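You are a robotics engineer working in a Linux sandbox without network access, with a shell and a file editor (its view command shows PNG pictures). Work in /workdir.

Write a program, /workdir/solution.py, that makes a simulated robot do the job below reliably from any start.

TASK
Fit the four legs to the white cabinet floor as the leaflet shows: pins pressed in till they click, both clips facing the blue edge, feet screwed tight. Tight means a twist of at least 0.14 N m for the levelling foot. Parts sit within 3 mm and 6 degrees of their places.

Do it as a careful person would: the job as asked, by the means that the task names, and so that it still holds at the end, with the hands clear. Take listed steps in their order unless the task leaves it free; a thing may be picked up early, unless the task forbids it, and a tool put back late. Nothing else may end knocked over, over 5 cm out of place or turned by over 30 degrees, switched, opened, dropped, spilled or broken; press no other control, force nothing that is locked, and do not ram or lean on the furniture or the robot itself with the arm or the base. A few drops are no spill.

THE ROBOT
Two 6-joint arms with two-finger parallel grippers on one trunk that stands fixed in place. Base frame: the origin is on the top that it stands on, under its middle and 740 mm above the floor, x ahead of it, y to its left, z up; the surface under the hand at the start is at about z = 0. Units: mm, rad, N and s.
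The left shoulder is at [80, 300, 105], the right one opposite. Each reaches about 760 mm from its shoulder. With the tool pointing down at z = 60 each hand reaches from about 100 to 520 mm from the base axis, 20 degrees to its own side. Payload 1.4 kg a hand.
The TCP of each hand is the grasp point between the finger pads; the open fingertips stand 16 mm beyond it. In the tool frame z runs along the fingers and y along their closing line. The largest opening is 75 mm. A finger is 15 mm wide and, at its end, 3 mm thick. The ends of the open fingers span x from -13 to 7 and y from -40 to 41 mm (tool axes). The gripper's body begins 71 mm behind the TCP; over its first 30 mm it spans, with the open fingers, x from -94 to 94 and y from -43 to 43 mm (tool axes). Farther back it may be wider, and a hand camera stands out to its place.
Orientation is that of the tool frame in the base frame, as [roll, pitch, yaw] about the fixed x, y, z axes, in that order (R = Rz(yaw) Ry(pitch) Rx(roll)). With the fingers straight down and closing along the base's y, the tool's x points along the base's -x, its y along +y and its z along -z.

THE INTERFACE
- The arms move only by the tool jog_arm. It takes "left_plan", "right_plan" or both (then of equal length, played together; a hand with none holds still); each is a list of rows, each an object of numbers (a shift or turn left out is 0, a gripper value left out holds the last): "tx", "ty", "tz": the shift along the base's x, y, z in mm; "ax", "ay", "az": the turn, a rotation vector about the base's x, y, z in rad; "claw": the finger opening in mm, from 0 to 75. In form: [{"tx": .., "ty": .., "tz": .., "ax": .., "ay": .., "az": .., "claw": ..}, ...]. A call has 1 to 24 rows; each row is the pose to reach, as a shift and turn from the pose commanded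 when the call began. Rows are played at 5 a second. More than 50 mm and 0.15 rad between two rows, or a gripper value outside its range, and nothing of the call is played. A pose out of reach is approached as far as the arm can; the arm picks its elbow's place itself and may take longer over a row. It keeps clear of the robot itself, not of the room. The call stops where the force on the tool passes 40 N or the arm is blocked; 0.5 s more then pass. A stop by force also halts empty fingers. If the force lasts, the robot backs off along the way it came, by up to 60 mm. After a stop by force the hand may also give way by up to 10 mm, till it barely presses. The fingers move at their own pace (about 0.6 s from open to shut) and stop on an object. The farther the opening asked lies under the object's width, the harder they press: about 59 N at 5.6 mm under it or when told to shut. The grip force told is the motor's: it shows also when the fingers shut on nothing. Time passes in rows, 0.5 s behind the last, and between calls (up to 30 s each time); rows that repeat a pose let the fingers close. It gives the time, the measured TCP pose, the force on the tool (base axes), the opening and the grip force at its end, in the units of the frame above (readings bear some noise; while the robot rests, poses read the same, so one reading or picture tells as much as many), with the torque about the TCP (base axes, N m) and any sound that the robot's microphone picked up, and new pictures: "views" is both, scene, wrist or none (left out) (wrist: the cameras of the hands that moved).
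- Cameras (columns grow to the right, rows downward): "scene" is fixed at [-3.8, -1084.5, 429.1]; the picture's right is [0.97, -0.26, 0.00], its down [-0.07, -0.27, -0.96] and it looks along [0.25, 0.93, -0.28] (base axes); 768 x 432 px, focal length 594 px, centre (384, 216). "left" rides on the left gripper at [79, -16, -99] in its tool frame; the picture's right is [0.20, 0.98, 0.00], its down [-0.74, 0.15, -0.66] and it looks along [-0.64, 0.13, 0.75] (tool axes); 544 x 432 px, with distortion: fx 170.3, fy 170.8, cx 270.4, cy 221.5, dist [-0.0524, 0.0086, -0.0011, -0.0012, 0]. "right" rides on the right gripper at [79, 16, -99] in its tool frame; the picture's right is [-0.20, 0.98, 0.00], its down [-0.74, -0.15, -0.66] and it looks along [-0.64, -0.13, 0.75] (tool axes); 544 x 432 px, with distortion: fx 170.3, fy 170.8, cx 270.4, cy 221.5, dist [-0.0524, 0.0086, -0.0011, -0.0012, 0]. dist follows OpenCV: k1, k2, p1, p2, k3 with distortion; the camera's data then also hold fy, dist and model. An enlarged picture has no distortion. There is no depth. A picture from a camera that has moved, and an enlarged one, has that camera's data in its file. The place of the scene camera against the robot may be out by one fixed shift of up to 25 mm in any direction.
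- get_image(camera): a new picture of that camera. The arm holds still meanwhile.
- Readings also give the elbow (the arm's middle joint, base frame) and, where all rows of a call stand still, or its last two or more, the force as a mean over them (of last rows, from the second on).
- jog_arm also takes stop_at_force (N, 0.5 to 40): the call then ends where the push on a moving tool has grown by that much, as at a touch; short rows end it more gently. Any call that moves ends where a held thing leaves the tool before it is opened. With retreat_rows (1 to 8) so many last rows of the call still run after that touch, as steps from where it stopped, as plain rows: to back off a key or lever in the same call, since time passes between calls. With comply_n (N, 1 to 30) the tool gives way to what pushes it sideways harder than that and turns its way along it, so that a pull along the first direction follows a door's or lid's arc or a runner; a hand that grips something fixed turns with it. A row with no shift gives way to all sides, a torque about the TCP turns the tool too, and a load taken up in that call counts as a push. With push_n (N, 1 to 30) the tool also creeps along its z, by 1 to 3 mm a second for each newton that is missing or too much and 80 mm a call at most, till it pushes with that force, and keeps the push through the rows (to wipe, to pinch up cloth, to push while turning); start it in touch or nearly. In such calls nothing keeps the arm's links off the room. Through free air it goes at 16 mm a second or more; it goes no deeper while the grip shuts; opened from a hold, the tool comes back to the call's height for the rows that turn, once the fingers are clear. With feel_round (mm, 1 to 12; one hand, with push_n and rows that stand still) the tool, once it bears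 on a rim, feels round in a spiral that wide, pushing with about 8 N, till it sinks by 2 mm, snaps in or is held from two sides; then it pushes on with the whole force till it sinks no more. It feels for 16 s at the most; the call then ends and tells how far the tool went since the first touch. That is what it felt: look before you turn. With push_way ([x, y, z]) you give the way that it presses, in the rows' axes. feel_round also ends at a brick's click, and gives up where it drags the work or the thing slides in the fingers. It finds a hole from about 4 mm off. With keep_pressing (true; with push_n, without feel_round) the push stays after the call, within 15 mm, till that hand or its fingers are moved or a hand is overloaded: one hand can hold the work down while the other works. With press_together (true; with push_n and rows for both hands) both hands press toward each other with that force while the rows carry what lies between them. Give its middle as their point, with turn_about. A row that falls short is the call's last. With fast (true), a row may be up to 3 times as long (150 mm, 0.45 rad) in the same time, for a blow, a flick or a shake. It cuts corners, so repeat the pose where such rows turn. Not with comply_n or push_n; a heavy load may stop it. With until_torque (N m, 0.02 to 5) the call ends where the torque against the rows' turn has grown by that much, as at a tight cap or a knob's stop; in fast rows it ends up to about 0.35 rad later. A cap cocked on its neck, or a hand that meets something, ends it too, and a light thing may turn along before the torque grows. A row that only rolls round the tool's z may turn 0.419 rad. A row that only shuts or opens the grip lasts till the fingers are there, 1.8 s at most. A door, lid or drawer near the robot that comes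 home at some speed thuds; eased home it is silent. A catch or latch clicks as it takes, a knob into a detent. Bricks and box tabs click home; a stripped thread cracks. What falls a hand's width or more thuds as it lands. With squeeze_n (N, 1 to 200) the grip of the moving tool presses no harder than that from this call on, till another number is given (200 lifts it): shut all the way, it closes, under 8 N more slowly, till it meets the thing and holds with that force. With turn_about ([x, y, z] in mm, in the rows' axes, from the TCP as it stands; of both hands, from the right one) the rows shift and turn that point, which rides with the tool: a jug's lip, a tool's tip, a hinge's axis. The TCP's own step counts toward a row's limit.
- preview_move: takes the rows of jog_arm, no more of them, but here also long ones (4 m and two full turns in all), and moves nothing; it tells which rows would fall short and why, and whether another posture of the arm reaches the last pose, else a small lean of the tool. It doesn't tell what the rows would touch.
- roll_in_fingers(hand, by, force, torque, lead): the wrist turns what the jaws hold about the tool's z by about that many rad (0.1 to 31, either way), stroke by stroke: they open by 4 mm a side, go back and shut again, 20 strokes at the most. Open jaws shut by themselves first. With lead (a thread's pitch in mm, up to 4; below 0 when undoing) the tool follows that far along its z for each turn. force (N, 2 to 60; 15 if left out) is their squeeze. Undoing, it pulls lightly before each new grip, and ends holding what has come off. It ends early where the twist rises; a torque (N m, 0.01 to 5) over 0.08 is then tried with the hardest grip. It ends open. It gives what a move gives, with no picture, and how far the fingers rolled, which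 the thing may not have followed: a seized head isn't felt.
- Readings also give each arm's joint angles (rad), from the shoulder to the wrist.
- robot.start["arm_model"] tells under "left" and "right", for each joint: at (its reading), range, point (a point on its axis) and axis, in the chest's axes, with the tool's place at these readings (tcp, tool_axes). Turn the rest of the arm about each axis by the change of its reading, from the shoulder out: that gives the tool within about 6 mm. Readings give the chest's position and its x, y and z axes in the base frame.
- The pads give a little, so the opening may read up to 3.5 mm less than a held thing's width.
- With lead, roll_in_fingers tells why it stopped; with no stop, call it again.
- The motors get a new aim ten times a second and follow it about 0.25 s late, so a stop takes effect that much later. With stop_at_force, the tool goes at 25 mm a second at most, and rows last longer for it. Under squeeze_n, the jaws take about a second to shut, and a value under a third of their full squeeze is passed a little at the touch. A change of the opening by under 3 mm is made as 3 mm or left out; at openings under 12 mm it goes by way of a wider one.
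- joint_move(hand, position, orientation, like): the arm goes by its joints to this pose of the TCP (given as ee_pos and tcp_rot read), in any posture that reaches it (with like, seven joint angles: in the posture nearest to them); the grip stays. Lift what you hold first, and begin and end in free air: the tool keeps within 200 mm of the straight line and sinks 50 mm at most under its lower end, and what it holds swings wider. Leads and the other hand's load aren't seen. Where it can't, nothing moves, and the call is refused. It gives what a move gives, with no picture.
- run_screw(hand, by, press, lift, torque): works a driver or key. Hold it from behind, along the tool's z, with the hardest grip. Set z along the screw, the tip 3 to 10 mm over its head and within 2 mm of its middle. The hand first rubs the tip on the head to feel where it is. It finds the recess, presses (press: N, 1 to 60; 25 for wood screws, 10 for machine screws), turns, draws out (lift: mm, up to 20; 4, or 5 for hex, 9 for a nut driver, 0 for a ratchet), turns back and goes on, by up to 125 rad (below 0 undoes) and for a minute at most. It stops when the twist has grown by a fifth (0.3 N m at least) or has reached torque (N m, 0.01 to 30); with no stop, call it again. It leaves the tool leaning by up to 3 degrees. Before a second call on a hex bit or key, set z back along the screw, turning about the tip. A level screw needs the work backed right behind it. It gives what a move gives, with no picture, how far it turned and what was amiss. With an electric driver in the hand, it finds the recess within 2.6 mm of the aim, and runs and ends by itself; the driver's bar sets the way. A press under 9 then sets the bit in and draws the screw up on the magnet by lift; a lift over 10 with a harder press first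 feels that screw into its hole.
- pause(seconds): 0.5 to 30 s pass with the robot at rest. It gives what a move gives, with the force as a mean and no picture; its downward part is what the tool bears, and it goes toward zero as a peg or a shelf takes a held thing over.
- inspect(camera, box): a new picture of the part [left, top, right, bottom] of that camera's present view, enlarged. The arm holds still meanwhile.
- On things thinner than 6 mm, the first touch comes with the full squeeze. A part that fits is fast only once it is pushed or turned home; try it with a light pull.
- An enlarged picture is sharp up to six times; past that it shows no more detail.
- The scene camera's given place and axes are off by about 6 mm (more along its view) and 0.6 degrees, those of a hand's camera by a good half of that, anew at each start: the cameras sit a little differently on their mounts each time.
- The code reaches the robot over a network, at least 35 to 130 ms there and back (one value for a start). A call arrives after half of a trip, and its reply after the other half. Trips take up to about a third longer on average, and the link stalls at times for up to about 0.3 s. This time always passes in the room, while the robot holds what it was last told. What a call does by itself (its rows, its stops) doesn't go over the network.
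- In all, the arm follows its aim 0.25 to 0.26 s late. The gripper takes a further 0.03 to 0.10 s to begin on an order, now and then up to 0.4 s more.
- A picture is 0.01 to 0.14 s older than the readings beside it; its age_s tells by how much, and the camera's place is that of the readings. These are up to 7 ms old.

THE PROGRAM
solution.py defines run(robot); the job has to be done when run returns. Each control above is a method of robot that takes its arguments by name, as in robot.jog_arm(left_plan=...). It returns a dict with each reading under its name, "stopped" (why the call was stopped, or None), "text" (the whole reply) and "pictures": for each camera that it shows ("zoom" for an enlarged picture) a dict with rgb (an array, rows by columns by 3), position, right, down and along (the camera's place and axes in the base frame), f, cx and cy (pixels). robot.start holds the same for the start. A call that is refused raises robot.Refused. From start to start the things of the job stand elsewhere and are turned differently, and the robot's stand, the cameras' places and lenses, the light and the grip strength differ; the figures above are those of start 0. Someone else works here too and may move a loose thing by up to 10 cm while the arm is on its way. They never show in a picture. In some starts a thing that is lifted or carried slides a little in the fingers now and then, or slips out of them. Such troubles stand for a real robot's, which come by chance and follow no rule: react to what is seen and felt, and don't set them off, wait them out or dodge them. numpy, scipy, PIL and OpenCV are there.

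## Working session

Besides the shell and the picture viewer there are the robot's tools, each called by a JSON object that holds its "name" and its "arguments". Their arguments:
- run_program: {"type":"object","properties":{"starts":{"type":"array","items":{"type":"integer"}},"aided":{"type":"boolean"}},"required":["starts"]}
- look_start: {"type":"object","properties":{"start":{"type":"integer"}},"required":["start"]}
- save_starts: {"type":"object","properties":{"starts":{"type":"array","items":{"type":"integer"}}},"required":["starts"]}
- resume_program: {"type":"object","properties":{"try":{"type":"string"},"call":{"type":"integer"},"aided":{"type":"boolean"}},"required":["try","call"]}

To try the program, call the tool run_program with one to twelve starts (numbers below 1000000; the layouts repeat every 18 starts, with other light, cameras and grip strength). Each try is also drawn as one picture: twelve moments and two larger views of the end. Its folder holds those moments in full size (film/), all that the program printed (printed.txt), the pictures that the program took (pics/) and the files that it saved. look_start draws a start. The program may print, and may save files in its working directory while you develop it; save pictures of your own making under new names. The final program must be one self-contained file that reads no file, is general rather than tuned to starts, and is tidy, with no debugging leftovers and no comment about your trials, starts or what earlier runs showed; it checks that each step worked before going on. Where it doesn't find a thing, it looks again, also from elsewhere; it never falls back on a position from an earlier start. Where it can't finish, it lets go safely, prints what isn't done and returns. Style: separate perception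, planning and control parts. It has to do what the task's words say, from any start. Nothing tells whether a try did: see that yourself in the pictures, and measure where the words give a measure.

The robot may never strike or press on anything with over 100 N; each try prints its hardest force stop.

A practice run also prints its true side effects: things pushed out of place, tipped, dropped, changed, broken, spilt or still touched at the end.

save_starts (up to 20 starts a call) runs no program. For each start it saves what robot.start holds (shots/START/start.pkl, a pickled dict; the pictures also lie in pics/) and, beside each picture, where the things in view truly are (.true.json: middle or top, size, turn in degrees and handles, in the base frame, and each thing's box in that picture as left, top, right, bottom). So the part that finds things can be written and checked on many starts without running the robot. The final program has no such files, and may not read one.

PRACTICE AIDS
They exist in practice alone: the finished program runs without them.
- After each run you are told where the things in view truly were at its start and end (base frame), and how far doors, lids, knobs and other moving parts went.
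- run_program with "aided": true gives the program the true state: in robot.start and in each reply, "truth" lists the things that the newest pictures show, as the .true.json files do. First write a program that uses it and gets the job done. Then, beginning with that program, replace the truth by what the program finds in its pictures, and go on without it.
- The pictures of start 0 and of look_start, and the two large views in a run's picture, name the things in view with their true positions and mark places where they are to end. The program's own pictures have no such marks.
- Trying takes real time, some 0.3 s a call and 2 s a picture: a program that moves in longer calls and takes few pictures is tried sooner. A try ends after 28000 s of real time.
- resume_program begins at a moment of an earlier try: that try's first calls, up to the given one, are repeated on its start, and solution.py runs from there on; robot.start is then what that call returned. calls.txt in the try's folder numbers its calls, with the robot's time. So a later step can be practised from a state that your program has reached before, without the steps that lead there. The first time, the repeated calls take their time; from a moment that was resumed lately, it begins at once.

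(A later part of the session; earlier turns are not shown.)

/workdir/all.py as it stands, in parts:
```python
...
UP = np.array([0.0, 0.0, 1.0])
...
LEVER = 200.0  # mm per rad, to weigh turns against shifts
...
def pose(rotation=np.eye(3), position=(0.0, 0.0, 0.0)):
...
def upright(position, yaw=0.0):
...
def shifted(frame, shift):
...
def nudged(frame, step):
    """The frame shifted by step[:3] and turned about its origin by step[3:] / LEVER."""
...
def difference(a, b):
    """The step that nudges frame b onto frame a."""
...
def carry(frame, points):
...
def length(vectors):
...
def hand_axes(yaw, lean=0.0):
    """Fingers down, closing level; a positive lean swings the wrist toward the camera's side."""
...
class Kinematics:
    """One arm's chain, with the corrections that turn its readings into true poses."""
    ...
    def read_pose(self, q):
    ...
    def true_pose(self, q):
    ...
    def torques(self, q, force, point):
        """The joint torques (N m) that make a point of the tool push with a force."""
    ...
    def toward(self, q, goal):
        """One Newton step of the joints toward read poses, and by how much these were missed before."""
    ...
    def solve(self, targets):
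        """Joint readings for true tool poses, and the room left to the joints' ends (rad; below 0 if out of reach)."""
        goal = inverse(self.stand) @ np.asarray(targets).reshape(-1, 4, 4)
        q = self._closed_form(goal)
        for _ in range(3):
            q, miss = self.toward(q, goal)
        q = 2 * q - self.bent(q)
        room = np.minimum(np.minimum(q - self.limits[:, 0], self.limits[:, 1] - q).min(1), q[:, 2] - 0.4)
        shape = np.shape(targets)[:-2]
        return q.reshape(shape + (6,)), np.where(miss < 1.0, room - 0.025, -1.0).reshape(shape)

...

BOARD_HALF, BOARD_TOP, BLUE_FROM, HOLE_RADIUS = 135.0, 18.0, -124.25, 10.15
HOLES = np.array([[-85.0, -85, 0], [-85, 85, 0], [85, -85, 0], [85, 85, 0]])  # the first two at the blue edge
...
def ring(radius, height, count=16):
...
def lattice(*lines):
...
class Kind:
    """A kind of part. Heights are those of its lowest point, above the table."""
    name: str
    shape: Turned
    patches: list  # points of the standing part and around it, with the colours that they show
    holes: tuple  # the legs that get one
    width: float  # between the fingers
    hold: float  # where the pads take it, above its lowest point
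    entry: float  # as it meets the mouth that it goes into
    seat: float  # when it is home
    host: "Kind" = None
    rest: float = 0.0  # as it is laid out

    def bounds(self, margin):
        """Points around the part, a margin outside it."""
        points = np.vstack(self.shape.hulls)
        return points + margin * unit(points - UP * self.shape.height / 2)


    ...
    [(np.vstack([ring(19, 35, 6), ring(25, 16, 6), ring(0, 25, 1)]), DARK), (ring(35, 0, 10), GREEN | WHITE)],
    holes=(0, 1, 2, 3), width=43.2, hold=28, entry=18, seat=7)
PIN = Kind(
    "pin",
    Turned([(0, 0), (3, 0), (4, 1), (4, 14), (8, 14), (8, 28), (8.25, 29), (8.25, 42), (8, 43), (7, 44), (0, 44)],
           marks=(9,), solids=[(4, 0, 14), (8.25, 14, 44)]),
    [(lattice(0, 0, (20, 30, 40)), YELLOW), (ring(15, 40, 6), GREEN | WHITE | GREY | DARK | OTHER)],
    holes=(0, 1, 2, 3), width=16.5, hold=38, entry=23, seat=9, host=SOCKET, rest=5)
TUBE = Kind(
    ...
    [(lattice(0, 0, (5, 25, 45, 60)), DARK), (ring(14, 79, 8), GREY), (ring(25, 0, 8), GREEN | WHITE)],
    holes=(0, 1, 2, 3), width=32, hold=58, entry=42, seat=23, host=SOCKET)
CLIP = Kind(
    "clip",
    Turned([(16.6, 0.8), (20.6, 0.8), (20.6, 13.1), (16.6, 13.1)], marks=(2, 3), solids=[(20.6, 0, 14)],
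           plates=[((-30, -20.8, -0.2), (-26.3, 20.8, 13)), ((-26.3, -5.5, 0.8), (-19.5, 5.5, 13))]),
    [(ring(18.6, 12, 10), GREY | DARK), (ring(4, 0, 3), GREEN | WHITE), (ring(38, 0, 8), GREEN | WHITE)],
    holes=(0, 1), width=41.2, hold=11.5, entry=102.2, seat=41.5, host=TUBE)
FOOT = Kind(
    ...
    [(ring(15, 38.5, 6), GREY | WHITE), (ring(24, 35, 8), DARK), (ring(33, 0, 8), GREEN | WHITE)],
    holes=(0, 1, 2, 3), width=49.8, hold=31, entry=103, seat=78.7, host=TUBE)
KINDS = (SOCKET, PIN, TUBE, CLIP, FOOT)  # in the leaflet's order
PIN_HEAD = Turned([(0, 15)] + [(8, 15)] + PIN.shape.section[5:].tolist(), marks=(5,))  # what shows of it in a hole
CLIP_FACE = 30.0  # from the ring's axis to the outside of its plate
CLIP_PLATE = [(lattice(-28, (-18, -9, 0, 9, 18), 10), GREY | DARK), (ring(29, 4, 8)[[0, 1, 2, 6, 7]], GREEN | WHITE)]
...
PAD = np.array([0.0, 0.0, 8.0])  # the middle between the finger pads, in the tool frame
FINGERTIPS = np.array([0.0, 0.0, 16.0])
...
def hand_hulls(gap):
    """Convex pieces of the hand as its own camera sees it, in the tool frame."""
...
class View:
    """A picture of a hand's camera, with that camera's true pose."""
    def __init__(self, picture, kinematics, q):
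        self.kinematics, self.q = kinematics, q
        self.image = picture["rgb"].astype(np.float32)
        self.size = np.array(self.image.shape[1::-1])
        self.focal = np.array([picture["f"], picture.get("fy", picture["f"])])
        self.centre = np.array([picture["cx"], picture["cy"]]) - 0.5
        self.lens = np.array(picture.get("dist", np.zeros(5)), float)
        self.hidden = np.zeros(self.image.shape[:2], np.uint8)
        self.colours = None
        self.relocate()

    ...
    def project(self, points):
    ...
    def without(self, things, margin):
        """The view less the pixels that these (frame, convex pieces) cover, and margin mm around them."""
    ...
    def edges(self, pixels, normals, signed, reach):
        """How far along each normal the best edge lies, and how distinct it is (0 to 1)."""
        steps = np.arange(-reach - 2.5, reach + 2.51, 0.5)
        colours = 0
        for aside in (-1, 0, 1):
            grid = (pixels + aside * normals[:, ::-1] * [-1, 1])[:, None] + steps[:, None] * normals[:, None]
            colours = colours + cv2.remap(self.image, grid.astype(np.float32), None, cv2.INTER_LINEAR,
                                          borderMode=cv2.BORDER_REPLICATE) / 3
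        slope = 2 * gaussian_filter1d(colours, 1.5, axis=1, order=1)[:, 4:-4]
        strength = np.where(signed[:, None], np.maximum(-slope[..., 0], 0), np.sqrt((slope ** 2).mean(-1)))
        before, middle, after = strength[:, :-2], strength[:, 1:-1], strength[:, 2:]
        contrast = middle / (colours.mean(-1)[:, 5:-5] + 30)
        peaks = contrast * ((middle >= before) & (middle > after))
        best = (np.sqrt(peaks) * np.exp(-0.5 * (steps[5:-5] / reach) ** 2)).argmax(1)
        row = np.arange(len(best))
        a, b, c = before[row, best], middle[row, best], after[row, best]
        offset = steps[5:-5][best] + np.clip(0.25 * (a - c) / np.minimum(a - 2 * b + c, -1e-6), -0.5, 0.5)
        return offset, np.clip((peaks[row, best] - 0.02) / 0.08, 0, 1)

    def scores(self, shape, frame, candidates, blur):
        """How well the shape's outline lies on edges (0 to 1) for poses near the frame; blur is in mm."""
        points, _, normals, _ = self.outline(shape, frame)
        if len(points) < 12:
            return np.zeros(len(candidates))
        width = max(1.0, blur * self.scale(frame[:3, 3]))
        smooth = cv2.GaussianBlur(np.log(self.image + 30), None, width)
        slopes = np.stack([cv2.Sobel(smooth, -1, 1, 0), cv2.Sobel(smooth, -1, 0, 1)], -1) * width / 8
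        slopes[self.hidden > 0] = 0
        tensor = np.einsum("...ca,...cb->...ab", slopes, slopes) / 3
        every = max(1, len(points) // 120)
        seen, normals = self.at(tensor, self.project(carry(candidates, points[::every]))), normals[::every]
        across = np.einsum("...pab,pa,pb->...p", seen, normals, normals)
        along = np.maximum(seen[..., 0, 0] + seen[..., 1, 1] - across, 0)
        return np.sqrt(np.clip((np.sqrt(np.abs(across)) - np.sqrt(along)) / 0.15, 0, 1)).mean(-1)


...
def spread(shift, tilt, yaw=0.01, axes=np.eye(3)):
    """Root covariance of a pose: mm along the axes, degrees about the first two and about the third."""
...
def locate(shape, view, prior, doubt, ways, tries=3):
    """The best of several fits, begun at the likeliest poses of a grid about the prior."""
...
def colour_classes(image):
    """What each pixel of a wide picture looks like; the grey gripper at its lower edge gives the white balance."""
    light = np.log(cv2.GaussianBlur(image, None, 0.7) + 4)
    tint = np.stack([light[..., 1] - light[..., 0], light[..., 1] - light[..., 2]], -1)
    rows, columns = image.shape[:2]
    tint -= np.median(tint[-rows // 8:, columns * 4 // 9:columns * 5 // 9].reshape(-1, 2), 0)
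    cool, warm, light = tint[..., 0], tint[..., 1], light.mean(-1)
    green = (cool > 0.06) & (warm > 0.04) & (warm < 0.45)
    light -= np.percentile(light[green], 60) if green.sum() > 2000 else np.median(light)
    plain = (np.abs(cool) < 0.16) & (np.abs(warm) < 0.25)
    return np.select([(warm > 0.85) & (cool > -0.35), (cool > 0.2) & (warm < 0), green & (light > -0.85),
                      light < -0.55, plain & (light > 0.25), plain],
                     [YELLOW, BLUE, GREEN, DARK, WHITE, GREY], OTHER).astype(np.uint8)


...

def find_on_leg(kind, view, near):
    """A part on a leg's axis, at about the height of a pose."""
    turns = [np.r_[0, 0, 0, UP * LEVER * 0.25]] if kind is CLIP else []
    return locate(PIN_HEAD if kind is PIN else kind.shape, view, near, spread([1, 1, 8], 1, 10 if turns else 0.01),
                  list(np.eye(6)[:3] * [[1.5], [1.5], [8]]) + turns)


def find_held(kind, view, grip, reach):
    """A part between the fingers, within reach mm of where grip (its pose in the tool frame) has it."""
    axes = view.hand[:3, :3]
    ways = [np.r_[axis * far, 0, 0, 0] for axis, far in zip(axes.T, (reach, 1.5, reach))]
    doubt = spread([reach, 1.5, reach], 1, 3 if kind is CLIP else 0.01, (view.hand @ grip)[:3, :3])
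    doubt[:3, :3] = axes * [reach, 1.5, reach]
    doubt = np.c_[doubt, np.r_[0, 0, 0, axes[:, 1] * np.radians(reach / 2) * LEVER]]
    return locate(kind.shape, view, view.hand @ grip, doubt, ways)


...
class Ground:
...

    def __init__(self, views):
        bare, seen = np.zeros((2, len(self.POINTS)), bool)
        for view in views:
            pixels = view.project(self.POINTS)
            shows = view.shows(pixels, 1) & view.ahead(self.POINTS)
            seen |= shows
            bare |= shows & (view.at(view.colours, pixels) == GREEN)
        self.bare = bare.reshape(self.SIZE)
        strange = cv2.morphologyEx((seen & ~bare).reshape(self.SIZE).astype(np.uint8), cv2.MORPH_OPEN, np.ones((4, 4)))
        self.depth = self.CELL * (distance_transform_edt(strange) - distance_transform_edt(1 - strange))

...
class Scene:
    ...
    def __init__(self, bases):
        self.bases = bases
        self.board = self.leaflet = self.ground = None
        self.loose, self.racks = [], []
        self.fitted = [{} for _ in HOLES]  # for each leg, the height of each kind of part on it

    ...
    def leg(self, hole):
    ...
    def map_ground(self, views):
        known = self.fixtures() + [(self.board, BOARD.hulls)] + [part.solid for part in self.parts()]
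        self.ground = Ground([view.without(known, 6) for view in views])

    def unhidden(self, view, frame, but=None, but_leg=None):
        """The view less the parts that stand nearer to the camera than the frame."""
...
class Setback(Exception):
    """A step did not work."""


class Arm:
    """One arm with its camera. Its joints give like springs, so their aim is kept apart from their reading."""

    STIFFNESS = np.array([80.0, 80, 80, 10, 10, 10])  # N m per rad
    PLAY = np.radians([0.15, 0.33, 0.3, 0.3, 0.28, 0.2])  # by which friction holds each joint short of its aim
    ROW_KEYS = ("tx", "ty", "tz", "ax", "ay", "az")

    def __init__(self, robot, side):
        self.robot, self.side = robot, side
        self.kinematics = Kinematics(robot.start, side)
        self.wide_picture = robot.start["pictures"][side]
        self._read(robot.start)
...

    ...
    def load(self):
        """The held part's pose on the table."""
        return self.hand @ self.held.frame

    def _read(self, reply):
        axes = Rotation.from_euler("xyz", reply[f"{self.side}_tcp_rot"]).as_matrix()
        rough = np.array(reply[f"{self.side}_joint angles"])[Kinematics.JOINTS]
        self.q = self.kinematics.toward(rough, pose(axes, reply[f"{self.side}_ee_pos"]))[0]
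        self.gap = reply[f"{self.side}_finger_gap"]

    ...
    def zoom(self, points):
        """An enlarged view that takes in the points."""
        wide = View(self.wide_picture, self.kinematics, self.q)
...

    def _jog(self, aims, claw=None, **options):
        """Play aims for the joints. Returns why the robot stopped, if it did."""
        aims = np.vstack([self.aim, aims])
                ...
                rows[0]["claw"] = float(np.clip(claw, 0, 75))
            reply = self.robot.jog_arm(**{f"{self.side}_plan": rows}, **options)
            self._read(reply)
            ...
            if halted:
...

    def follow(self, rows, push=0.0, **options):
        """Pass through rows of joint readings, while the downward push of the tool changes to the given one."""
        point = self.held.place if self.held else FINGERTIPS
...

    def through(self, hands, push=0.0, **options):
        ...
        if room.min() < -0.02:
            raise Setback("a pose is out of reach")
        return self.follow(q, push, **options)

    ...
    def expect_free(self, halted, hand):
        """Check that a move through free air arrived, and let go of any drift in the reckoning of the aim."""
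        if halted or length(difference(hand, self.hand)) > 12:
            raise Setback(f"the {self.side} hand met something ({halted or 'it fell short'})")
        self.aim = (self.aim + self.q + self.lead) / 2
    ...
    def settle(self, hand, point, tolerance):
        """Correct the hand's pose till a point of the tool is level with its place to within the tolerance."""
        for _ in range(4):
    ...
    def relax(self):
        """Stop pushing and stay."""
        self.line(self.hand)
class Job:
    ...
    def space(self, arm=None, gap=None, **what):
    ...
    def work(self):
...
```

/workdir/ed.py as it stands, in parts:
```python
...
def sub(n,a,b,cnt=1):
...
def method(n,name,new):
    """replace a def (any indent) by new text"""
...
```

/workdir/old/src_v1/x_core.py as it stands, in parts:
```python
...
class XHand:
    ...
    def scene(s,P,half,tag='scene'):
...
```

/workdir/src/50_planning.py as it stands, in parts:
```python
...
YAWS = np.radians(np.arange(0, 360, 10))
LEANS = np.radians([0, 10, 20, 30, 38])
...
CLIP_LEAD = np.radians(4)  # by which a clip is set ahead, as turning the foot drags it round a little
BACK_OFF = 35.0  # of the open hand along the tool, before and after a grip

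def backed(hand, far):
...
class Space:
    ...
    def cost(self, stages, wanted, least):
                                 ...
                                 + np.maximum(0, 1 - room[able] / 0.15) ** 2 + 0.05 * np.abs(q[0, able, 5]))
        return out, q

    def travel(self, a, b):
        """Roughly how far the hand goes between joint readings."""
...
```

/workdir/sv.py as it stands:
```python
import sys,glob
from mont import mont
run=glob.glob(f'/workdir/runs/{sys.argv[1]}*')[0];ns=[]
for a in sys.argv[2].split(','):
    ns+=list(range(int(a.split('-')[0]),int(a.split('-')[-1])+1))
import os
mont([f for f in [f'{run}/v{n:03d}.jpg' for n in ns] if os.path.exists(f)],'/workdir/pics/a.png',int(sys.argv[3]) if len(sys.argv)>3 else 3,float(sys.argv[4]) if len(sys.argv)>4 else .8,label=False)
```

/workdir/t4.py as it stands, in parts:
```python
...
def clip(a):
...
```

View /workdir/start0/pics/000_scene.png

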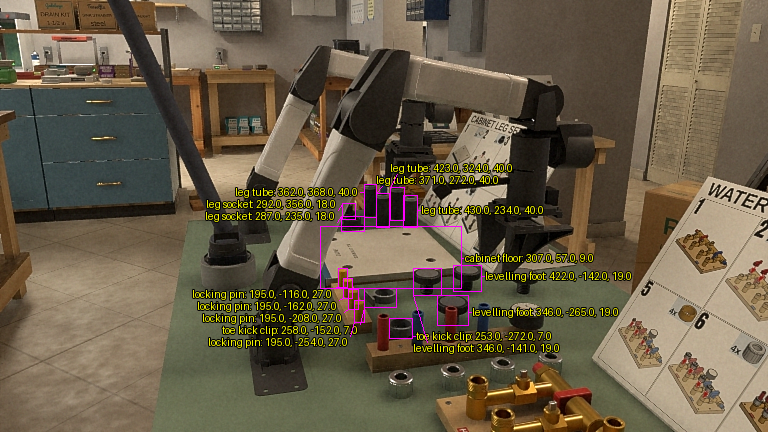

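```bash
cd /workdir && grep -n "screw\|next_step" runs/025_start10/out.txt | head -40; awk 'NR>=560 && NR<=680' runs/025_start10/out.txt | cut -c1-200
```

```text
1:next_step  [c85 t0 r0]
25:next_step  [c97 t123 r22]
65:next_step  [c120 t155 r82]
105:next_step  [c143 t185 r147]
142:next_step  [c163 t214 r200]
186:next_step  [c189 t249 r283]
227:next_step  [c213 t281 r373]
263:next_step  [c231 t307 r444]
304:next_step  [c255 t338 r545]
348:next_step  [c282 t376 r624]
388:next_step  [c305 t409 r695]
430:next_step  [c331 t453 r787]
474:next_step  [c358 t489 r861]
514:next_step  [c381 t521 r950]
552:next_step  [c402 t552 r1033]
590:  screw 2 [375.2 288.8   0.1]y4 [c424 t585 r1126]
657:next_step  [c501 t740 r1790]
698:  screw 3 [362.5 458.7  -0.1]y4 [c526 t774 r1880]
769:next_step  [c608 t936 r2627]
806:  screw 0 [205.6 276.2  -0.1]y4 [c629 t966 r2718]
869:next_step  [c702 t1121 r3432]
909:  screw 1 [191.9 445.2   0. ]y4 [c727 t1161 r3513]
972:next_step  [c800 t1313 r3986]
  check_surroundings view [c404 t558 r1042]
   v071 foot sup 0.74 n 158 at [402.9 158.3   1.2] d [-0.7  0.5  0.  -0.1 -0.3  0. ] 0.2s foot:[342, 160] z[0, 39] t0 y-101
   v072 foot sup 0.71 n 148 at [333.2  66.5   2.2] d [-0.2  1.   0.6  0.4  0.1  0. ] 0.1s foot:[351, 65] z[0, 39] t0 y-102
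  ~2 [322.6 162.5  74.3]y-30 miss [-2.1  1.3 -1.1  0.1 -0.1 -0.2] push 0.0 F [0.4 0.6 1.3] Tz 0.02 gap 67.7   
  v073 foot sup 0.78 n 157 at [325.3 160.3   1.3] d [ 0.3 -0.8  0.   0.1  0.2 -0. ] 0.3s foot:[342, 160] z[0, 39] t0 y-101
  ~4 [325.5 159.6  39. ]y-30 miss [ 0.4 -0.9 -1.3 -0.1  0.1 -0.1] push 0.0 F [0.8 1.  1.1] Tz 0.0 gap 67.7   
  fingers 0 -> 48.6 55.7N  
  ~4 [326.5 160.2  61.6]y-30 miss [ 1.4 -0.2 -0.8 -0.1  0.   0.2] push 0.0 F [-0.1  0.  -0.7] Tz 0.01 gap 48.6 load z 23.9  
 fit 2 [c411 t565 r1055]
  enter 2 [c411 t565 r1055]
   ~19 [368.3 305.7 152.1]y114 miss [-0.4  1.7 -1.6  0.3  1.  -0.1] push 0.0 F [-2.4  0.  -2.2] Tz 0.03 gap 48.6 load z 114.4  
   line_up 2 [c413 t573 r1071]
    v074 foot sup 0.89 n 135 at [368.1 306.  115.4] d [ 0.3  0.5  1.   0.3  0.1 -0. ] 0.2s foot:[384, 304] z[114, 154] t1 y43
    v075 tube sup 0.81 n 131 at [375.4 288.6  23.1] d [-0.9  0.8  0.1 -0.1 -0.1  0. ] 0.2s tube:[391, 287] z[23, 103] t0 y-118
    -> [375.2 288.8   0.1]y4
   ~2 [375.  288.5 153.3]y114 miss [ 0.7 -0.3  1.2 -0.  -0.   0.2] push 0.0 F [1.4 0.5 0. ] Tz 0.0 gap 48.6 load z 116.6  
   ~2 [375.2 289.9 143.1]y114 miss [ 0.9  1.   0.4 -0.   0.1 -0. ] push 0.0 F [1.6 0.  0.1] Tz 0.0 gap 48.6 load z 106.4  
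   ~1 [374.3 289.  142.9]y114 miss [-0.   0.2  0.2 -0.   0.1 -0.1] push 0.0 F [ 1.7 -0.4  0.5] Tz -0.01 gap 48.6 load z 106.2  
   ~5 [374.3 288.2 130.1]y114 miss [-0.  -0.6  0.4 -0.   0.1  0. ] push 0 F [1.9 0.9 0.9] Tz 0.01 gap 48.6 load z 93.4  
   -> [375.2 288.8   0.1]y4
  slide_home [375.2 288.8   0.1]y4 88.00 [c418 t578 r1091]
   ~1 [374.8 289.2 125.4]y114 miss [ 0.5  0.4  0.7  0.  -0.2  0.1] push 0.0 F [0.7 0.4 2.5] Tz 0.02 gap 48.6 load z 88.8  
   ~2 [374.3 289.1 124. ]y114 miss [-0.   0.3 -0.7  0.3  0.1 -0.1] push 8 F [1.3 0.5 7. ] Tz -0.05 gap 48.6 load z 87.3  
  let_go 15 35.00 [c420 t581 r1110]
   ~2 [374.7 288.2 125.5]y114 miss [ 0.8 -0.9  1.5 -0.3 -0.2  0.1] push 0.0 F [1.5 0.8 0.5] Tz 0.0 gap 48.6 load z 88.8  
   fingers 64 -> 63.6 0.0N  
   ~5 [375.  287.9 160.7]y114 miss [ 0.8 -0.5  0.4 -0.  -0.3  0. ] push 0.0 F [-0.1 -0.1 -0.9] Tz 0.0 gap 63.6   
  seen_on_leg foot 2 [375.2 288.8   0.1]y4 88.00 [c423 t585 r1125]
   v076 foot sup 0.77 n 155 at [375.3 288.3  88.8] d [ 0.1 -0.6  0.7 -0.3 -0.  -0. ] 0.2s foot:[391, 288] z[88, 127] t0 y44
   -> [ 0.1 -0.6 88.7]y-0
  screw 2 [375.2 288.8   0.1]y4 [c424 t585 r1126]
   ~5 [373.7 288.2 157.6]y70 miss [-1.1 -0.6  0.4 -0.1  0.3 -0.2] push 0.0 F [-1.2 -0.1 -1. ] Tz 0.01 gap 67.7   
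   ~4 [375.9 289.6 129.1]y70 miss [ 1.1  0.8  2.  -0.1  0.1  0.3] push 0.0 F [-0.1 -0.3  0.7] Tz 0.02 gap 67.7   
   ~1 [374.6 288.2 126.9]y70 miss [-0.2 -0.7 -0.2  0.1  0.1 -0.1] push 0.0 F [ 1.5  0.7 -0.3] Tz 0.01 gap 67.7   
   fingers 0 -> 47.9 55.6N  
   ~4 [374.1 291.2 122.9]y70 miss [-0.7  2.4 -4.2  0.5  0.3  0.1] push 24 F [ 1.4 -0.4 22. ] Tz -0.01 gap 47.9 load z 83.9  
   ~27 [373.  288.  119.6]y-109 miss [-1.9 -0.9 -1.9 -0.5  0.7  0.5] push 24 F [ 0.   0.2 22.1] Tz 0.05 gap 47.9 load z 80.6  
   ~4 [374.8 289.6 124.6]y-109 miss [ 2.2  1.6  5.1  0.3 -0.7  0.1] push 0.0 F [-2.5 -0.4 -0.2] Tz 0.05 gap 47.9 load z 85.6  
   fingers 68 -> 68.0 0.0N  
   ~27 [375.7 289.3 122.1]y70 miss [ 0.9  0.5 -0.8  0.1 -0.1  0.1] push 0.0 F [4.3 0.6 1.5] Tz 0.0 gap 68.0   
   ~1 [374.1 287.9 125.5]y70 miss [-0.7 -0.9 -0.1 -0.2 -0.2 -0.1] push 0.0 F [-0.2 -0.7 -1.4] Tz 0.01 gap 68.0   
   ~1 [375.4 289.4 126.2]y70 miss [ 0.6  0.6  0.6  0.1 -0.1  0.4] push 0.0 F [-1.3 -0.1 -0.7] Tz 0.01 gap 68.0   
   fingers 0 -> 47.9 55.8N  
   ~4 [374.8 289.9 122. ]y70 miss [-0.   1.1 -3.7  0.5  0.3 -0.3] push 24 F [ 0.9  0.5 22.5] Tz -0.03 gap 47.9 load z 83.0  
   ~27 [372.2 288.  118.6]y-110 miss [-2.7 -0.9 -1.8 -0.5  0.6  0.1] push 24 F [ 0.6  0.7 23.1] Tz 0.08 gap 47.9 load z 79.6  
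   ~4 [374.2 289.6 124. ]y-110 miss [ 2.4  1.6  5.4  0.2 -1.  -0.1] push 0.0 F [ 4.  -0.3  4. ] Tz 0.04 gap 47.9 load z 85.0  
   fingers 68 -> 67.7 0.0N  
   ~27 [374.9 289.  120.7]y70 miss [ 0.1  0.2 -1.3  0.2 -0.  -0. ] push 0.0 F [-2.4 -0.2 -2. ] Tz 0.03 gap 67.7   
   ~1 [375.  288.9 125.7]y70 miss [ 0.2  0.1  1.6 -0.1 -0.2 -0. ] push 0.0 F [-0.3 -0.1 -0.4] Tz -0.03 gap 67.7   
   fingers 0 -> 47.9 56.1N  
   ~4 [373.7 289.3 120.5]y70 miss [-1.1  0.5 -3.6  0.4  0.2 -0.1] push 24 F [ 0.7  1.4 23.7] Tz -0.05 gap 47.9 load z 81.5  
   ~27 [372.4 288.4 118.5]y-110 miss [-2.5 -0.5 -0.5 -0.4  0.5  0.2] push 24 F [-0.3  0.6 24.6] Tz 0.08 gap 47.9 load z 79.5  
   ~4 [373.9 289.4 123.9]y-110 miss [ 1.9  0.8  5.4  0.3 -1.  -0.4] push 0.0 F [1.6 0.2 2.5] Tz 0.0 gap 47.9 load z 84.9  
   fingers 68 -> 67.7 0.1N  
   ~27 [374.1 289.4 118.6]y70 miss [-0.7  0.5 -1.9  0.2  0.3 -0.1] push 0.0 F [-3.1 -0.7 -1.6] Tz -0.02 gap 67.7   
   ~1 [375.  289.8 122. ]y70 miss [ 0.2  1.  -0.6  0.  -0.1  0.1] push 0.0 F [ 0.   0.8 -0.2] Tz -0.02 gap 67.7   
   fingers 0 -> 47.9 56.1N  
   ~4 [375.1 290.6 118.9]y70 miss [ 0.3  1.7 -3.7  0.6  0.2 -0. ] push 24 F [-1.9 -0.8 20.3] Tz 0.01 gap 47.9 load z 79.9  
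   ~27 [372.2 287.7 115.7]y-110 miss [-2.7 -1.2 -1.7 -0.4  0.5  0. ] push 24 F [ 0.4 -0.1 23. ] Tz 0.05 gap 47.9 load z 76.7  
   ~4 [373.4 288.4 121. ]y-110 miss [ 1.6  0.7  5.3  0.3 -1.3 -0.3] push 0.0 F [1.5 0.  2.9] Tz 0.06 gap 47.9 load z 82.0  
   fingers 68 -> 67.7 0.0N  
   ~27 [375.  288.7 117.6]y70 miss [ 0.2 -0.1 -1.3  0.3  0.1 -0.1] push 0.0 F [ 3.1 -0.2  0.5] Tz -0.04 gap 67.7   
   ~1 [374.2 287.9 120.7]y70 miss [-0.6 -0.9 -0.4  0.1  0.1 -0.3] push 0.0 F [ 0.2 -0.2  0.5] Tz -0.02 gap 67.7   
   ~1 [374.5 288.1 121.1]y70 miss [-0.3 -0.7 -0.  -0.1  0.1 -0. ] push 0.0 F [ 0.5 -0.6  0.3] Tz -0.04 gap 67.7   
   fingers 0 -> 47.9 56.0N  
   ~4 [375.1 289.6 117.5]y70 miss [ 0.3  0.7 -3.6  0.4  0.4 -0. ] push 24 F [-0.5  0.8 21.6] Tz -0.01 gap 47.9 load z 78.5  
   ~27 [372.8 288.8 114. ]y-110 miss [-2.  -0.1 -1.9 -0.5  0.3  0.1] push 24 F [ 0.4 -0.5 22.4] Tz 0.05 gap 47.9 load z 75.0  
   ~4 [375.  290.5 119.4]y-110 miss [ 2.5  1.6  5.4  0.3 -0.9 -0.3] push 0.0 F [ 1.1 -1.4  3.9] Tz 0.02 gap 47.9 load z 80.4  
   fingers 68 -> 67.7 0.0N  
   ~27 [374.9 289.3 117.1]y70 miss [ 0.1  0.5 -0.4  0.3 -0.1 -0.1] push 0.0 F [-3.6 -1.3 -0.7] Tz -0.03 gap 67.7   
   ~1 [374.5 288.9 119.4]y70 miss [-0.3  0.  -0.3  0.1  0.   0.3] push 0.0 F [ 0.3 -1.5 -1. ] Tz -0.02 gap 67.7   
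   fingers 0 -> 47.9 56.4N  
   ~5 [373.7 291.3 111.9]y70 miss [-1.1  2.5 -7.7  0.6  1.  -0.2] push 33 F [ 0.7 -0.3 27.6] Tz -0.01 gap 47.9 load z 72.9  
   ~27 [371.2 287.5 107.6]y-109 miss [-3.7 -1.5 -2.8 -0.7  0.6  0.7] push 33 F [-1.7  0.8 30.5] Tz 0.07 gap 47.9 load z 68.6  
   ~5 [373.9 289.1 117.1]y-109 miss [ 3.   1.6  9.5  0.2 -1.8 -0. ] push 0.0 F [-1.6 -0.8  4.2] Tz 0.04 gap 47.9 load z 78.1  
   fingers 68 -> 67.7 0.1N  
   ~27 [375.6 289.9 110.7]y70 miss [ 0.8  1.1 -1.3  0.2 -0.1 -0.4] push 0.0 F [4.1 0.4 1.6] Tz 0.0 gap 67.7   
   ~1 [376.  288.3 119.6]y70 miss [ 1.2 -0.5  1.5 -0.1 -0.2 -0. ] push 0.0 F [ 1.7 -0.7  0.5] Tz -0.02 gap 67.7   
   ~1 [374.8 289.6 117.7]y70 miss [-0.   0.8 -0.4  0.2  0.1 -0.3] push 0.0 F [ 1.7 -0.7  0.3] Tz 0.01 gap 67.7   
   fingers 0 -> 47.9 56.0N  
   ~5 [373.7 290.8 107.5]y70 miss [ -1.2   1.9 -10.7   0.6   1.1  -0.2] push 33 F [-1.2  0.3 28.2] Tz -0.01 gap 47.9 load z 68.5  
   ~27 [374.8 288.8 116.5]y66 miss [  0.   -0.1  10.5  -0.1   0.9 176. ] push 33 F [2.9 1.  5.2] Tz -0.01 gap 47.9 load z 77.5  stopped in row 3 (left hand): the torque grew by the amount asked; the c
   ~1 [374.4 288.9 116.1]y66 miss [-0.1  0.1 -0.4  0.1 -0.4 -0.2] push 0.0 F [0.  0.9 4.3] Tz 0.01 gap 47.9 load z 77.1  
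   fingers 68 -> 67.7 0.1N  
   ~1 [373.6 289.4  97.9]y70 miss [-1.3  0.5 -9.6  0.7  1.1 -0.4] push 0.0 F [ 0.3 -0.2  0. ] Tz -0.04 gap 67.7   
   ~3 [374.  290.8 109. ]y70 miss [-0.8  2.  -9.1  0.6  1.  -0. ] push 0.0 F [-0.7  0.5 -1.4] Tz 0.0 gap 67.7   
   ~2 [373.3 289.6 113. ]y70 miss [-1.5  0.8 -5.1  0.5  0.7 -0. ] push 0.0 F [-1.1  0.8 -0.3] Tz 0.02 gap 67.7   
   ~1 [375.  289.6 116.4]y70 miss [ 0.2  0.8 -1.7  0.3  0.3 -0.3] push 0.0 F [ 0.3  0.2 -0.6] Tz 0.02 gap 67.7   
   ~1 [373.5 287.8 116. ]y70 miss [-1.3 -1.  -2.1  0.   0.1 -0. ] push 0.0 F [4.9 1.2 1.6] Tz -0.07 gap 67.7   
   ~1 [374.3 289.1 117.3]y70 miss [-0.5  0.3 -0.8 -0.1  0.1 -0.3] push 0.0 F [-1.8 -0.2 -0.9] Tz 0.01 gap 67.7   
   fingers 0 -> 48.3 56.2N  
   ~5 [373.4 291.3 108.6]y70 miss [-1.5  2.5 -9.5  0.6  1.3  0.3] push 33 F [-1.   0.5 27. ] Tz -0.11 gap 48.3 load z 69.6  
   ~27 [373.7 288.4 117.2]y57 miss [ -1.1  -0.5  10.1  -0.4   1.  166.6] push 33 F [1.8 0.6 2.9] Tz 0.0 gap 48.3 load z 78.2  stopped in row 3 (left hand): the torque grew by the amount asked; the com
   ~1 [373.2 288.4 117. ]y56 miss [-0.2  0.  -0.2  0.2 -0.4 -0.1] push 0.0 F [2.1 1.  6.6] Tz 0.0 gap 48.3 load z 78.0  
   fingers 68 -> 67.3 0.1N  
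   ~4 [372.  290.6 144.5]y56 miss [-0.4  1.2 -8.5  0.8  1.  -0.8] push 0.0 F [-4.7  0.1 -4.1] Tz 0.02 gap 67.3   
 -> True
next_step  [c501 t740 r1790]
 take_stock  [c501 t740 r1790]
 choose foot 3 [c501 t740 r1790]
  -> (left foot@[402.9 158.3   1.2] lean0q0)
 pick left foot@[402.9 158.3   1.2] lean0q0 [c501 t740 r1790]
  look_down_on [402.9 158.3   1.2] [0.4 0.6 1.4 1.1 1.6 0. ] [c501 t740 r1790]
   ~9 [405.6 157.5 119.2]y40 miss [ 3.  -0.9 -5.8  0.  -0.3 -0.4] push 0.0 F [-1.9  0.6 -0.8] Tz 0.01 gap 67.3   
   v077 wide [405.6 157.5 119.2]y40
  check_surroundings view [c503 t743 r1796]
   v078 foot sup 0.75 n 156 at [490.7 112.1   1.1] d [ 0.9 -0.8 -0.1 -0.3 -0.3  0. ] 0.2s foot:[351, 65] z[0, 39] t0 y-102
  ~3 [399.8 158.   71.7]y-20 miss [-2.8 -0.5 -3.5  0.2  0.1  0.1] push 0.0 F [-0.4  0.4  0. ] Tz -0.01 gap 67.3   
  v079 foot sup 0.78 n 157 at [403.2 157.1   0.9] d [ 0.3 -1.2 -0.3 -0.3  0.1 -0. ] 0.1s foot:[351, 65] z[0, 39] t0 y-102
  ~4 [401.5 158.   39. ]y-20 miss [-1.4  0.8 -0.9  0.2  0.1 -0.1] push 0.0 F [-0.2 -0.4  0.9] Tz 0.02 gap 67.3   
  ~1 [402.7 157.3  39.8]y-20 miss [-0.2  0.1 -0.1  0.1 -0.  -0. ] push 0.0 F [-2.3  1.3 -0.1] Tz -0.01 gap 67.3   
  fingers 0 -> 48.3 56.1N  
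  ~4 [402.5 156.6  59.5]y-20 miss [-0.4 -0.6 -2.4  0.1  0.  -0.4] push 0.0 F [-0.2  0.3 -1.7] Tz 0.02 gap 48.3 load z 20.6  
 fit 3 [c510 t752 r1810]
  enter 3 [c510 t752 r1810]
   ~25 [366.4 443.1 156.7]y-86 miss [ 1.8  2.3  1.8 -0.1 -0.5 -0.1] push 0.0 F [-2.6 -1.1 -1.2] Tz -0.04 gap 48.3 load z 117.8  
   line_up 3 [c512 t759 r1823]
    v080 foot sup 0.86 n 134 at [366.3 443.2 117.8] d [-0.4  0.7  0.  -0.  -0.3  0. ] 0.2s foot:[392, 286] z[79, 118] t0 y28
    v081 tube sup 0.81 n 105 at [362.2 458.6  22.9] d [-1.6  1.2 -0.1 -0.   0.2  0. ] 0.1s tube:[379, 456] z[23, 103] t0 y64
    -> [362.5 458.7  -0.1]y4
   ~2 [363.2 458.8 156.4]y-86 miss [ 0.5  0.4 -0.3  0.  -0.2  0.1] push 0.0 F [-0.3 -0.3  0.1] Tz 0.04 gap 48.3 load z 117.4  
```

```bash
cd /workdir && grep -n "clip" runs/025_start10/out.txt | cut -c1-190 | head -40; cat runs/025_start10/printed.txt | head; nproc; free -m
```

```text
476: choose clip 0 [c358 t489 r861]
477:  -> (left clip@[247.8  51.3   0.9] lean0q0)
478: pick left clip@[247.8  51.3   0.9] lean0q0 [c358 t489 r862]
485:  v060 clip sup 0.74 n 227 at [248.6  52.7   0.8] d [ 0.8  1.4 -0.1 -0.2  0.1  0.5] 0.7s clip:[259, 52] z[0, 14] t0 y-93
495:    v061 clip sup 0.79 n 204 at [241.6 279.  116.5] d [-1.2 -0.5  0.4 -0.1 -0.1 -0.1] 0.2s clip:[252, 277] z[116, 131] t0 y-86
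510:  seen_on_leg clip 0 [206.  276.2  -0.1]y4 41.50 [c380 t521 r948]
511:   v063 clip sup 0.48 n 146 at [204.9 276.7  42.1] d [-1.1  0.4  0.7  0.3  0.4  4.3] 1.2s clip:[216, 275] z[42, 56] t0 y-82
516: choose clip 1 [c381 t521 r950]
517:  -> (left clip@[253.4 142.9  -0.4] lean0q0)
518: pick left clip@[253.4 142.9  -0.4] lean0q0 [c381 t521 r950]
525:  v066 clip sup 0.71 n 218 at [253.8 144.1   0.5] d [ 0.4  1.2  0.9 -0.1  0.1  0.3] 0.6s clip:[264, 143] z[0, 14] t0 y-88
534:    v067 clip sup 0.72 n 188 at [227.1 447.1 116.2] d [-1.2 -0.6  0.4 -0.1 -0.3  0.4] 0.1s clip:[239, 445] z[115, 130] t0 y-86
548:  seen_on_leg clip 1 [192.1 445.3   0.5]y4 41.50 [c401 t552 r1032]
549:   v069 clip sup 0.46 n 139 at [192.4 445.1  42.1] d [ 0.3 -0.2  0.1  0.4  0.6  4.2] 0.6s clip:[203, 443] z[42, 56] t0 y-82
2
               total        used        free      shared  buff/cache   available
Mem:            3984         283        3757          13         136        3701
Swap:              0           0           0
```

```bash
cd /workdir && python sv.py 025 63,69,76,75 2 1.0
```

```text
(no output)
```

View /workdir/pics/a.png

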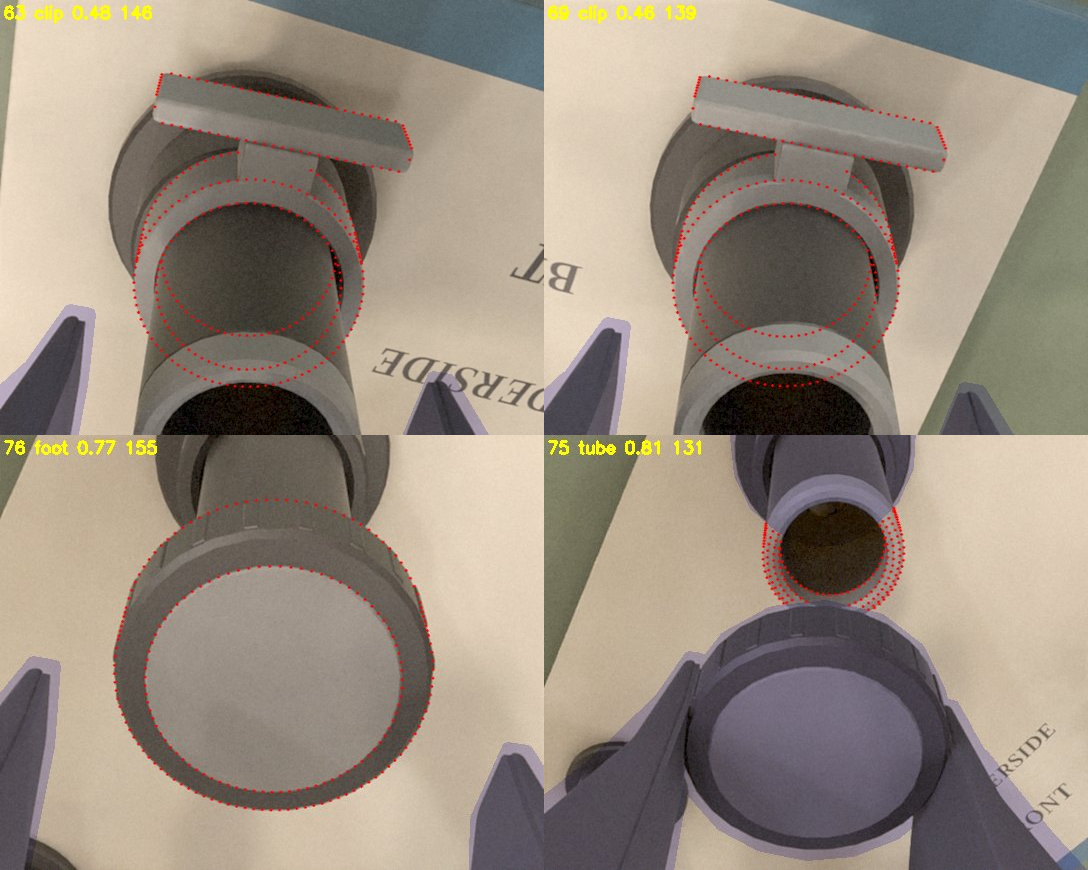

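```bash
cd /workdir && cp -r src old/src_v3 && python - <<'EOF'
from ed import *
# ---- shapes
sub('20','-124.25, 10.15','-124.25, 10.5')
sub('20',"""CLIP_FACE = 30.0""","""TUBE_OVER_CLIP = [np.vstack([ring(16, 32), ring(16, 80)])]
CLIP_FACE = 30.0""")
sub('20',"""    seat: float  # when it is home
""","""    seat: float  # when it is home
    top: float  # the opening that sets the fingertips on its top
""")
sub('20',"entry=18, seat=7)","entry=18, seat=7, top=36)")
sub('20',"seat=9, host","seat=9, top=0, host")
sub('20',"seat=23, host","seat=23, top=26, host")
sub('20',"seat=41.5, host","seat=41.5, top=36, host")
sub('20',"seat=78.7, host","seat=78.7, top=0, host")
# ---- vision
sub('30','self.image = picture["rgb"].astype(np.float32)','self.image = picture["rgb"]')
sub('30',"""        colours = 0
        for aside""","""        image, colours = self.image.astype(np.float32), 0
        for aside""")
sub('30',"cv2.remap(self.image, grid","cv2.remap(image, grid")
sub('30',"np.log(self.image + 30)","np.log(self.image.astype(np.float32) + 30)")
sub('30',"cv2.GaussianBlur(image, None, 0.7)","cv2.GaussianBlur(image.astype(np.float32), None, 0.7)")
method('30','find_on_leg','''
def find_on_leg(kind, view, near):
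    """A round part on a leg's axis, at about the height of a pose."""
    return locate(PIN_HEAD if kind is PIN else kind.shape, view, near, spread([2.5, 2.5, 8], 1),
                  list(np.eye(6)[:3] * [[2.4], [2.4], [10]]))


def find_clip_on_leg(view, near):
    """A clip on a leg's axis, at any turn if it doesn't show at that of the pose."""
    def at(angle):
        return locate(CLIP.shape, view, near @ upright(np.zeros(3), angle), spread([1, 1, 4], 1, 12),
                      [np.eye(6)[2] * 4, np.eye(6)[5] * LEVER * 0.3])

    fit = at(0.0)
    return fit if fit.support > 0.55 else max(map(at, np.radians(np.arange(0, 360, 30))), key=lambda fit: fit.support)
''')
# ---- scene
sub('40',"""    def __init__(self, views):
        bare, seen = np.zeros((2, len(self.POINTS)), bool)
""","""    def __init__(self, views, earlier=None):
        bare, seen = np.zeros((2, len(self.POINTS)), bool) if earlier is None else earlier.copy()
""")
sub('40',"""        self.bare = bare.reshape(self.SIZE)
""","""        self.record, self.bare = np.array([bare, seen]), bare.reshape(self.SIZE)
""")
sub('40',"""        self.board = self.leaflet = self.ground = None
        self.loose, self.racks = [], []
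""","""        self.board = self.leaflet = self.ground = self.earlier = None
        self.loose, self.racks = [], []
        self.shunned = []  # the hand's poses in which the present step has gone wrong
""")
sub('40',"for view in views])\n\n    def unhidden","for view in views], self.earlier)\n\n    def unhidden")
# ---- planning
sub('50',"""        return out, q

    def travel""","""        for hand in self.scene.shunned:
            out += 3 * np.exp(-length(difference(np.array(stages), hand)).min(0) / 60)
        return out, q

    def travel""")
s=open('src/50_planning.py').read()
s+='''

def plan_press(space, point):
    """The least awkward pose of the hand with its fingertips on a point, as (cost, pose)."""
    grid = lattice(YAWS, LEANS)
    hands = backed(pose(hand_axes(grid[:, 0], grid[:, 1]), point), FINGERTIPS[2])
    cost = space.cost([hands, backed(hands, BACK_OFF)], 14, 3)[0] + 6 * grid[:, 1]
    return cost.min(), hands[cost.argmin()]


def plan_drag(space, leg, begin, end):
    """How to turn a clip between two yaws with the inner face of one open finger on its plate.

    Returns (cost, the hand's pose in the frame of the leg turned with the clip).
    """
    grid = lattice((-np.pi / 2, np.pi / 2), LEANS)
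    axes = hand_axes(grid[:, 0], grid[:, 1])
    holds = pose(axes, [WIDEST / 2 - CLIP_FACE, 0, CLIP.seat + 6] - axes @ PAD + UP * 15 * np.sin(grid[:, 1:]))
    holds[:, 2, 3] = np.maximum(holds[:, 2, 3], 55)
    hands = [upright(leg[:3, 3], yaw) @ holds for yaw in (begin, end)]
    cost = space.cost(hands + [shifted(hand, UP * STRADDLE) for hand in hands], 14, 3)[0] + 4 * grid[:, 1]
    return cost.min(), holds[cost.argmin()]
'''
open('src/50_planning.py','w').write(s)
sub('50',"""BACK_OFF = 35.0""","""WIDEST = 75.0  # opening of the fingers
STRADDLE = 85.0  # from the hand at a clip up to where it is clear of the foot
BACK_OFF = 35.0""")
EOF
cat > src/60_control.py <<'EOF'


# ======================================================================================
# Control
# ======================================================================================

class Setback(Exception):
    """A step did not work."""


class Slip(Setback):
    """The held part has left the fingers."""


class Arm:
    """One arm with its camera. Its joints give like springs, so their aim is kept apart from their reading."""

    STIFFNESS = np.array([80.0, 80, 80, 10, 10, 10])  # N m per rad
    PLAY = np.radians([0.15, 0.33, 0.3, 0.3, 0.28, 0.2])  # by which friction holds each joint short of its aim
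    ROW_KEYS = ("tx", "ty", "tz", "ax", "ay", "az")

    def __init__(self, robot, side):
        self.robot, self.side = robot, side
        self.kinematics = Kinematics(robot.start, side)
        self.wide_picture = robot.start["pictures"][side]
        self._read(robot.start)
        self.aim, self.lead, self.push = self.q, np.zeros(6), 0.0
        self.held, self.shut, self.sounds = None, False, ""

    @property
    def hand(self):
        return self.kinematics.true_pose(self.q)

    @property
    def load(self):
        """The held part's pose on the table."""
        return self.hand @ self.held.frame

    def _read(self, reply):
        axes = Rotation.from_euler("xyz", reply[f"{self.side}_tcp_rot"]).as_matrix()
        rough = np.array(reply[f"{self.side}_joint angles"])[Kinematics.JOINTS]
        self.q = self.kinematics.toward(rough, pose(axes, reply[f"{self.side}_ee_pos"]))[0]
        self.gap = reply[f"{self.side}_finger_gap"]

    def _view(self, picture):
        view = View(picture, self.kinematics, self.q)
        return view.without([(view.hand, hand_hulls(self.gap))], 0.6)

    def look(self):
        view = self._view(self.robot.get_image(camera=self.side)["pictures"][self.side])
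        view.colours = colour_classes(view.image)
        return view

    def zoom(self, points):
        """An enlarged view that takes in the points."""
        wide = View(self.wide_picture, self.kinematics, self.q)
        pixels = wide.project(points)
        half = np.clip((np.ptp(pixels, axis=0) / [2.5, 2]).max() + 2, 36, 200) * np.array([1.25, 1])
        middle = np.clip((pixels.min(0) + pixels.max(0)) / 2, half, wide.size - half)
        box = np.round(np.r_[middle - half, middle + half]).astype(int).tolist()
        return self._view(self.robot.inspect(camera=self.side, box=box)["pictures"]["zoom"])

    def _jog(self, aims, claw=None, **options):
        """Play aims for the joints. Returns why the robot stopped, if it did."""
        aims = np.vstack([self.aim, aims])
        poses = self.kinematics.read_pose(aims)
        longest = np.array([45, 0.14 * LEVER]) * (3 if options.get("fast") else 1)
        counts = (length(difference(poses[1:], poses[:-1]).reshape(-1, 2, 3)) / longest).max(1) + 1
        aims = np.vstack([np.linspace(a, b, int(count) + 1)[1:] for a, b, count in zip(aims, aims[1:], counts)])
        for batch in np.array_split(aims, 1 + (len(aims) - 1) // 24):
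            steps = difference(self.kinematics.read_pose(batch), self.kinematics.read_pose(self.aim))
            rows = [dict(zip(self.ROW_KEYS, step.tolist())) for step in steps / np.repeat([1, LEVER], 3)]
            if claw is not None:
                rows[0]["claw"], self.shut = float(np.clip(claw, 0, WIDEST)), claw == 0
            reply = self.robot.jog_arm(**{f"{self.side}_plan": rows}, **options)
            self._read(reply)
            self.aim = batch[-1]
            self.sounds += str(reply.get("heard") or "")
            halted = reply["stopped"] or next((key for key in reply if "out of reach" in key), None)
            if halted:
                self.take_bearings()
            if self.held and self.gap < self.held.kind.width - 8:
                name, self.held = self.held.kind.name, None
                raise Slip(f"a {name} slipped out of the fingers")
            if halted:
                return halted
        return None

    def take_bearings(self):
        """After a stop, and with nothing pressing on the hand, its aim is where it stands."""
        self.aim, self.lead, self.push = self.q, np.zeros(6), 0.0

    def follow(self, rows, push=0.0, **options):
        """Pass through rows of joint readings, while the downward push of the tool changes to the given one."""
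        point = self.held.place if self.held else PAD
        pushes, aims = np.linspace(self.push, push, len(rows) + 1)[1:], []
        for before, q, force in zip(np.vstack([self.q, rows]), rows, pushes):
            self.lead = np.clip(self.lead + 10 * (q - before), -self.PLAY, self.PLAY)
            aims.append(q + self.lead + self.kinematics.torques(q, -force * UP, point) / self.STIFFNESS)
        self.push = push
        return self._jog(aims + aims[-1:], **options)

    def through(self, hands, push=0.0, **options):
        q, room = self.kinematics.solve(np.array(hands))
        if room.min() < -0.02:
            raise Setback("a pose is out of reach")
        return self.follow(q, push, **options)

    def line(self, hand, push=0.0, step=10.0, **options):
        start = self.hand
        change = difference(hand, start)
        count = int(max(length(change) / step, abs(push - self.push) / 8)) + 1
        return self.through([nudged(start, change * (i + 1) / count) for i in range(count)], push, **options)

    def expect_free(self, halted, hand):
        """Check that a move through free air arrived, and let go of any drift in the reckoning of the aim."""
        if halted or length(difference(hand, self.hand)) > 12:
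            self.take_bearings()
            raise Setback(f"the {self.side} hand met something ({halted or 'it fell short'})")
        self.aim = 0.7 * self.aim + 0.3 * (self.q + self.lead)

    def travel(self, rows, claw=None):
        self.expect_free(self.follow(rows, claw=claw), self.kinematics.true_pose(rows[-1]))

    def move(self, hand, **options):
        self.expect_free(self.line(hand, **options), hand)

    def settle(self, hand, point, tolerance):
        """Correct the hand's pose till a point of the tool is level with its place to within the tolerance."""
        for _ in range(4):
            miss = carry(self.hand, point[None])[0] - carry(hand, point[None])[0]
            if length(miss * [1, 1, 0.5]) < tolerance and length(difference(hand, self.hand)[3:]) < 3:
                break
            self.move(hand)

    def set_fingers(self, gap):
        self._jog([self.aim], claw=gap)

    def relax(self):
        """Stop pushing and stay."""
        if self.push:
            self.line(self.hand)
EOF
python - <<'EOF'
import pickle,numpy as np
M=pickle.load(open('/workdir/runs/025_start10/moves.pkl','rb'))
print(len(M),M[0].keys())
EOF
```

```text
475 dict_keys(['side', 'q0', 'rows', 'q', 'aim', 'lead', 'lead0', 'push', 'F', 'T', 'held', 'stop'])
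```

```bash
cd /workdir && sed -n 88,96p runs/025_start10/calls.txt | cut -c1-300; ls runs/025_start10/pics | head -5; du -sh runs; df -h /workdir | tail -1
```

```text
88 113.6 s jog_arm
89 114.6 s jog_arm
90 115.5 s jog_arm
91 117.3 s jog_arm
92 118.3 s jog_arm
93 119.4 s jog_arm
94 120.6 s jog_arm
95 121.6 s jog_arm
96 123.3 s jog_arm
102_zoom.json
102_zoom.png
104_zoom.json
104_zoom.png
115_zoom.json
2.0G	runs
/dev/vda        252G  3.5G   78G   5% /
```

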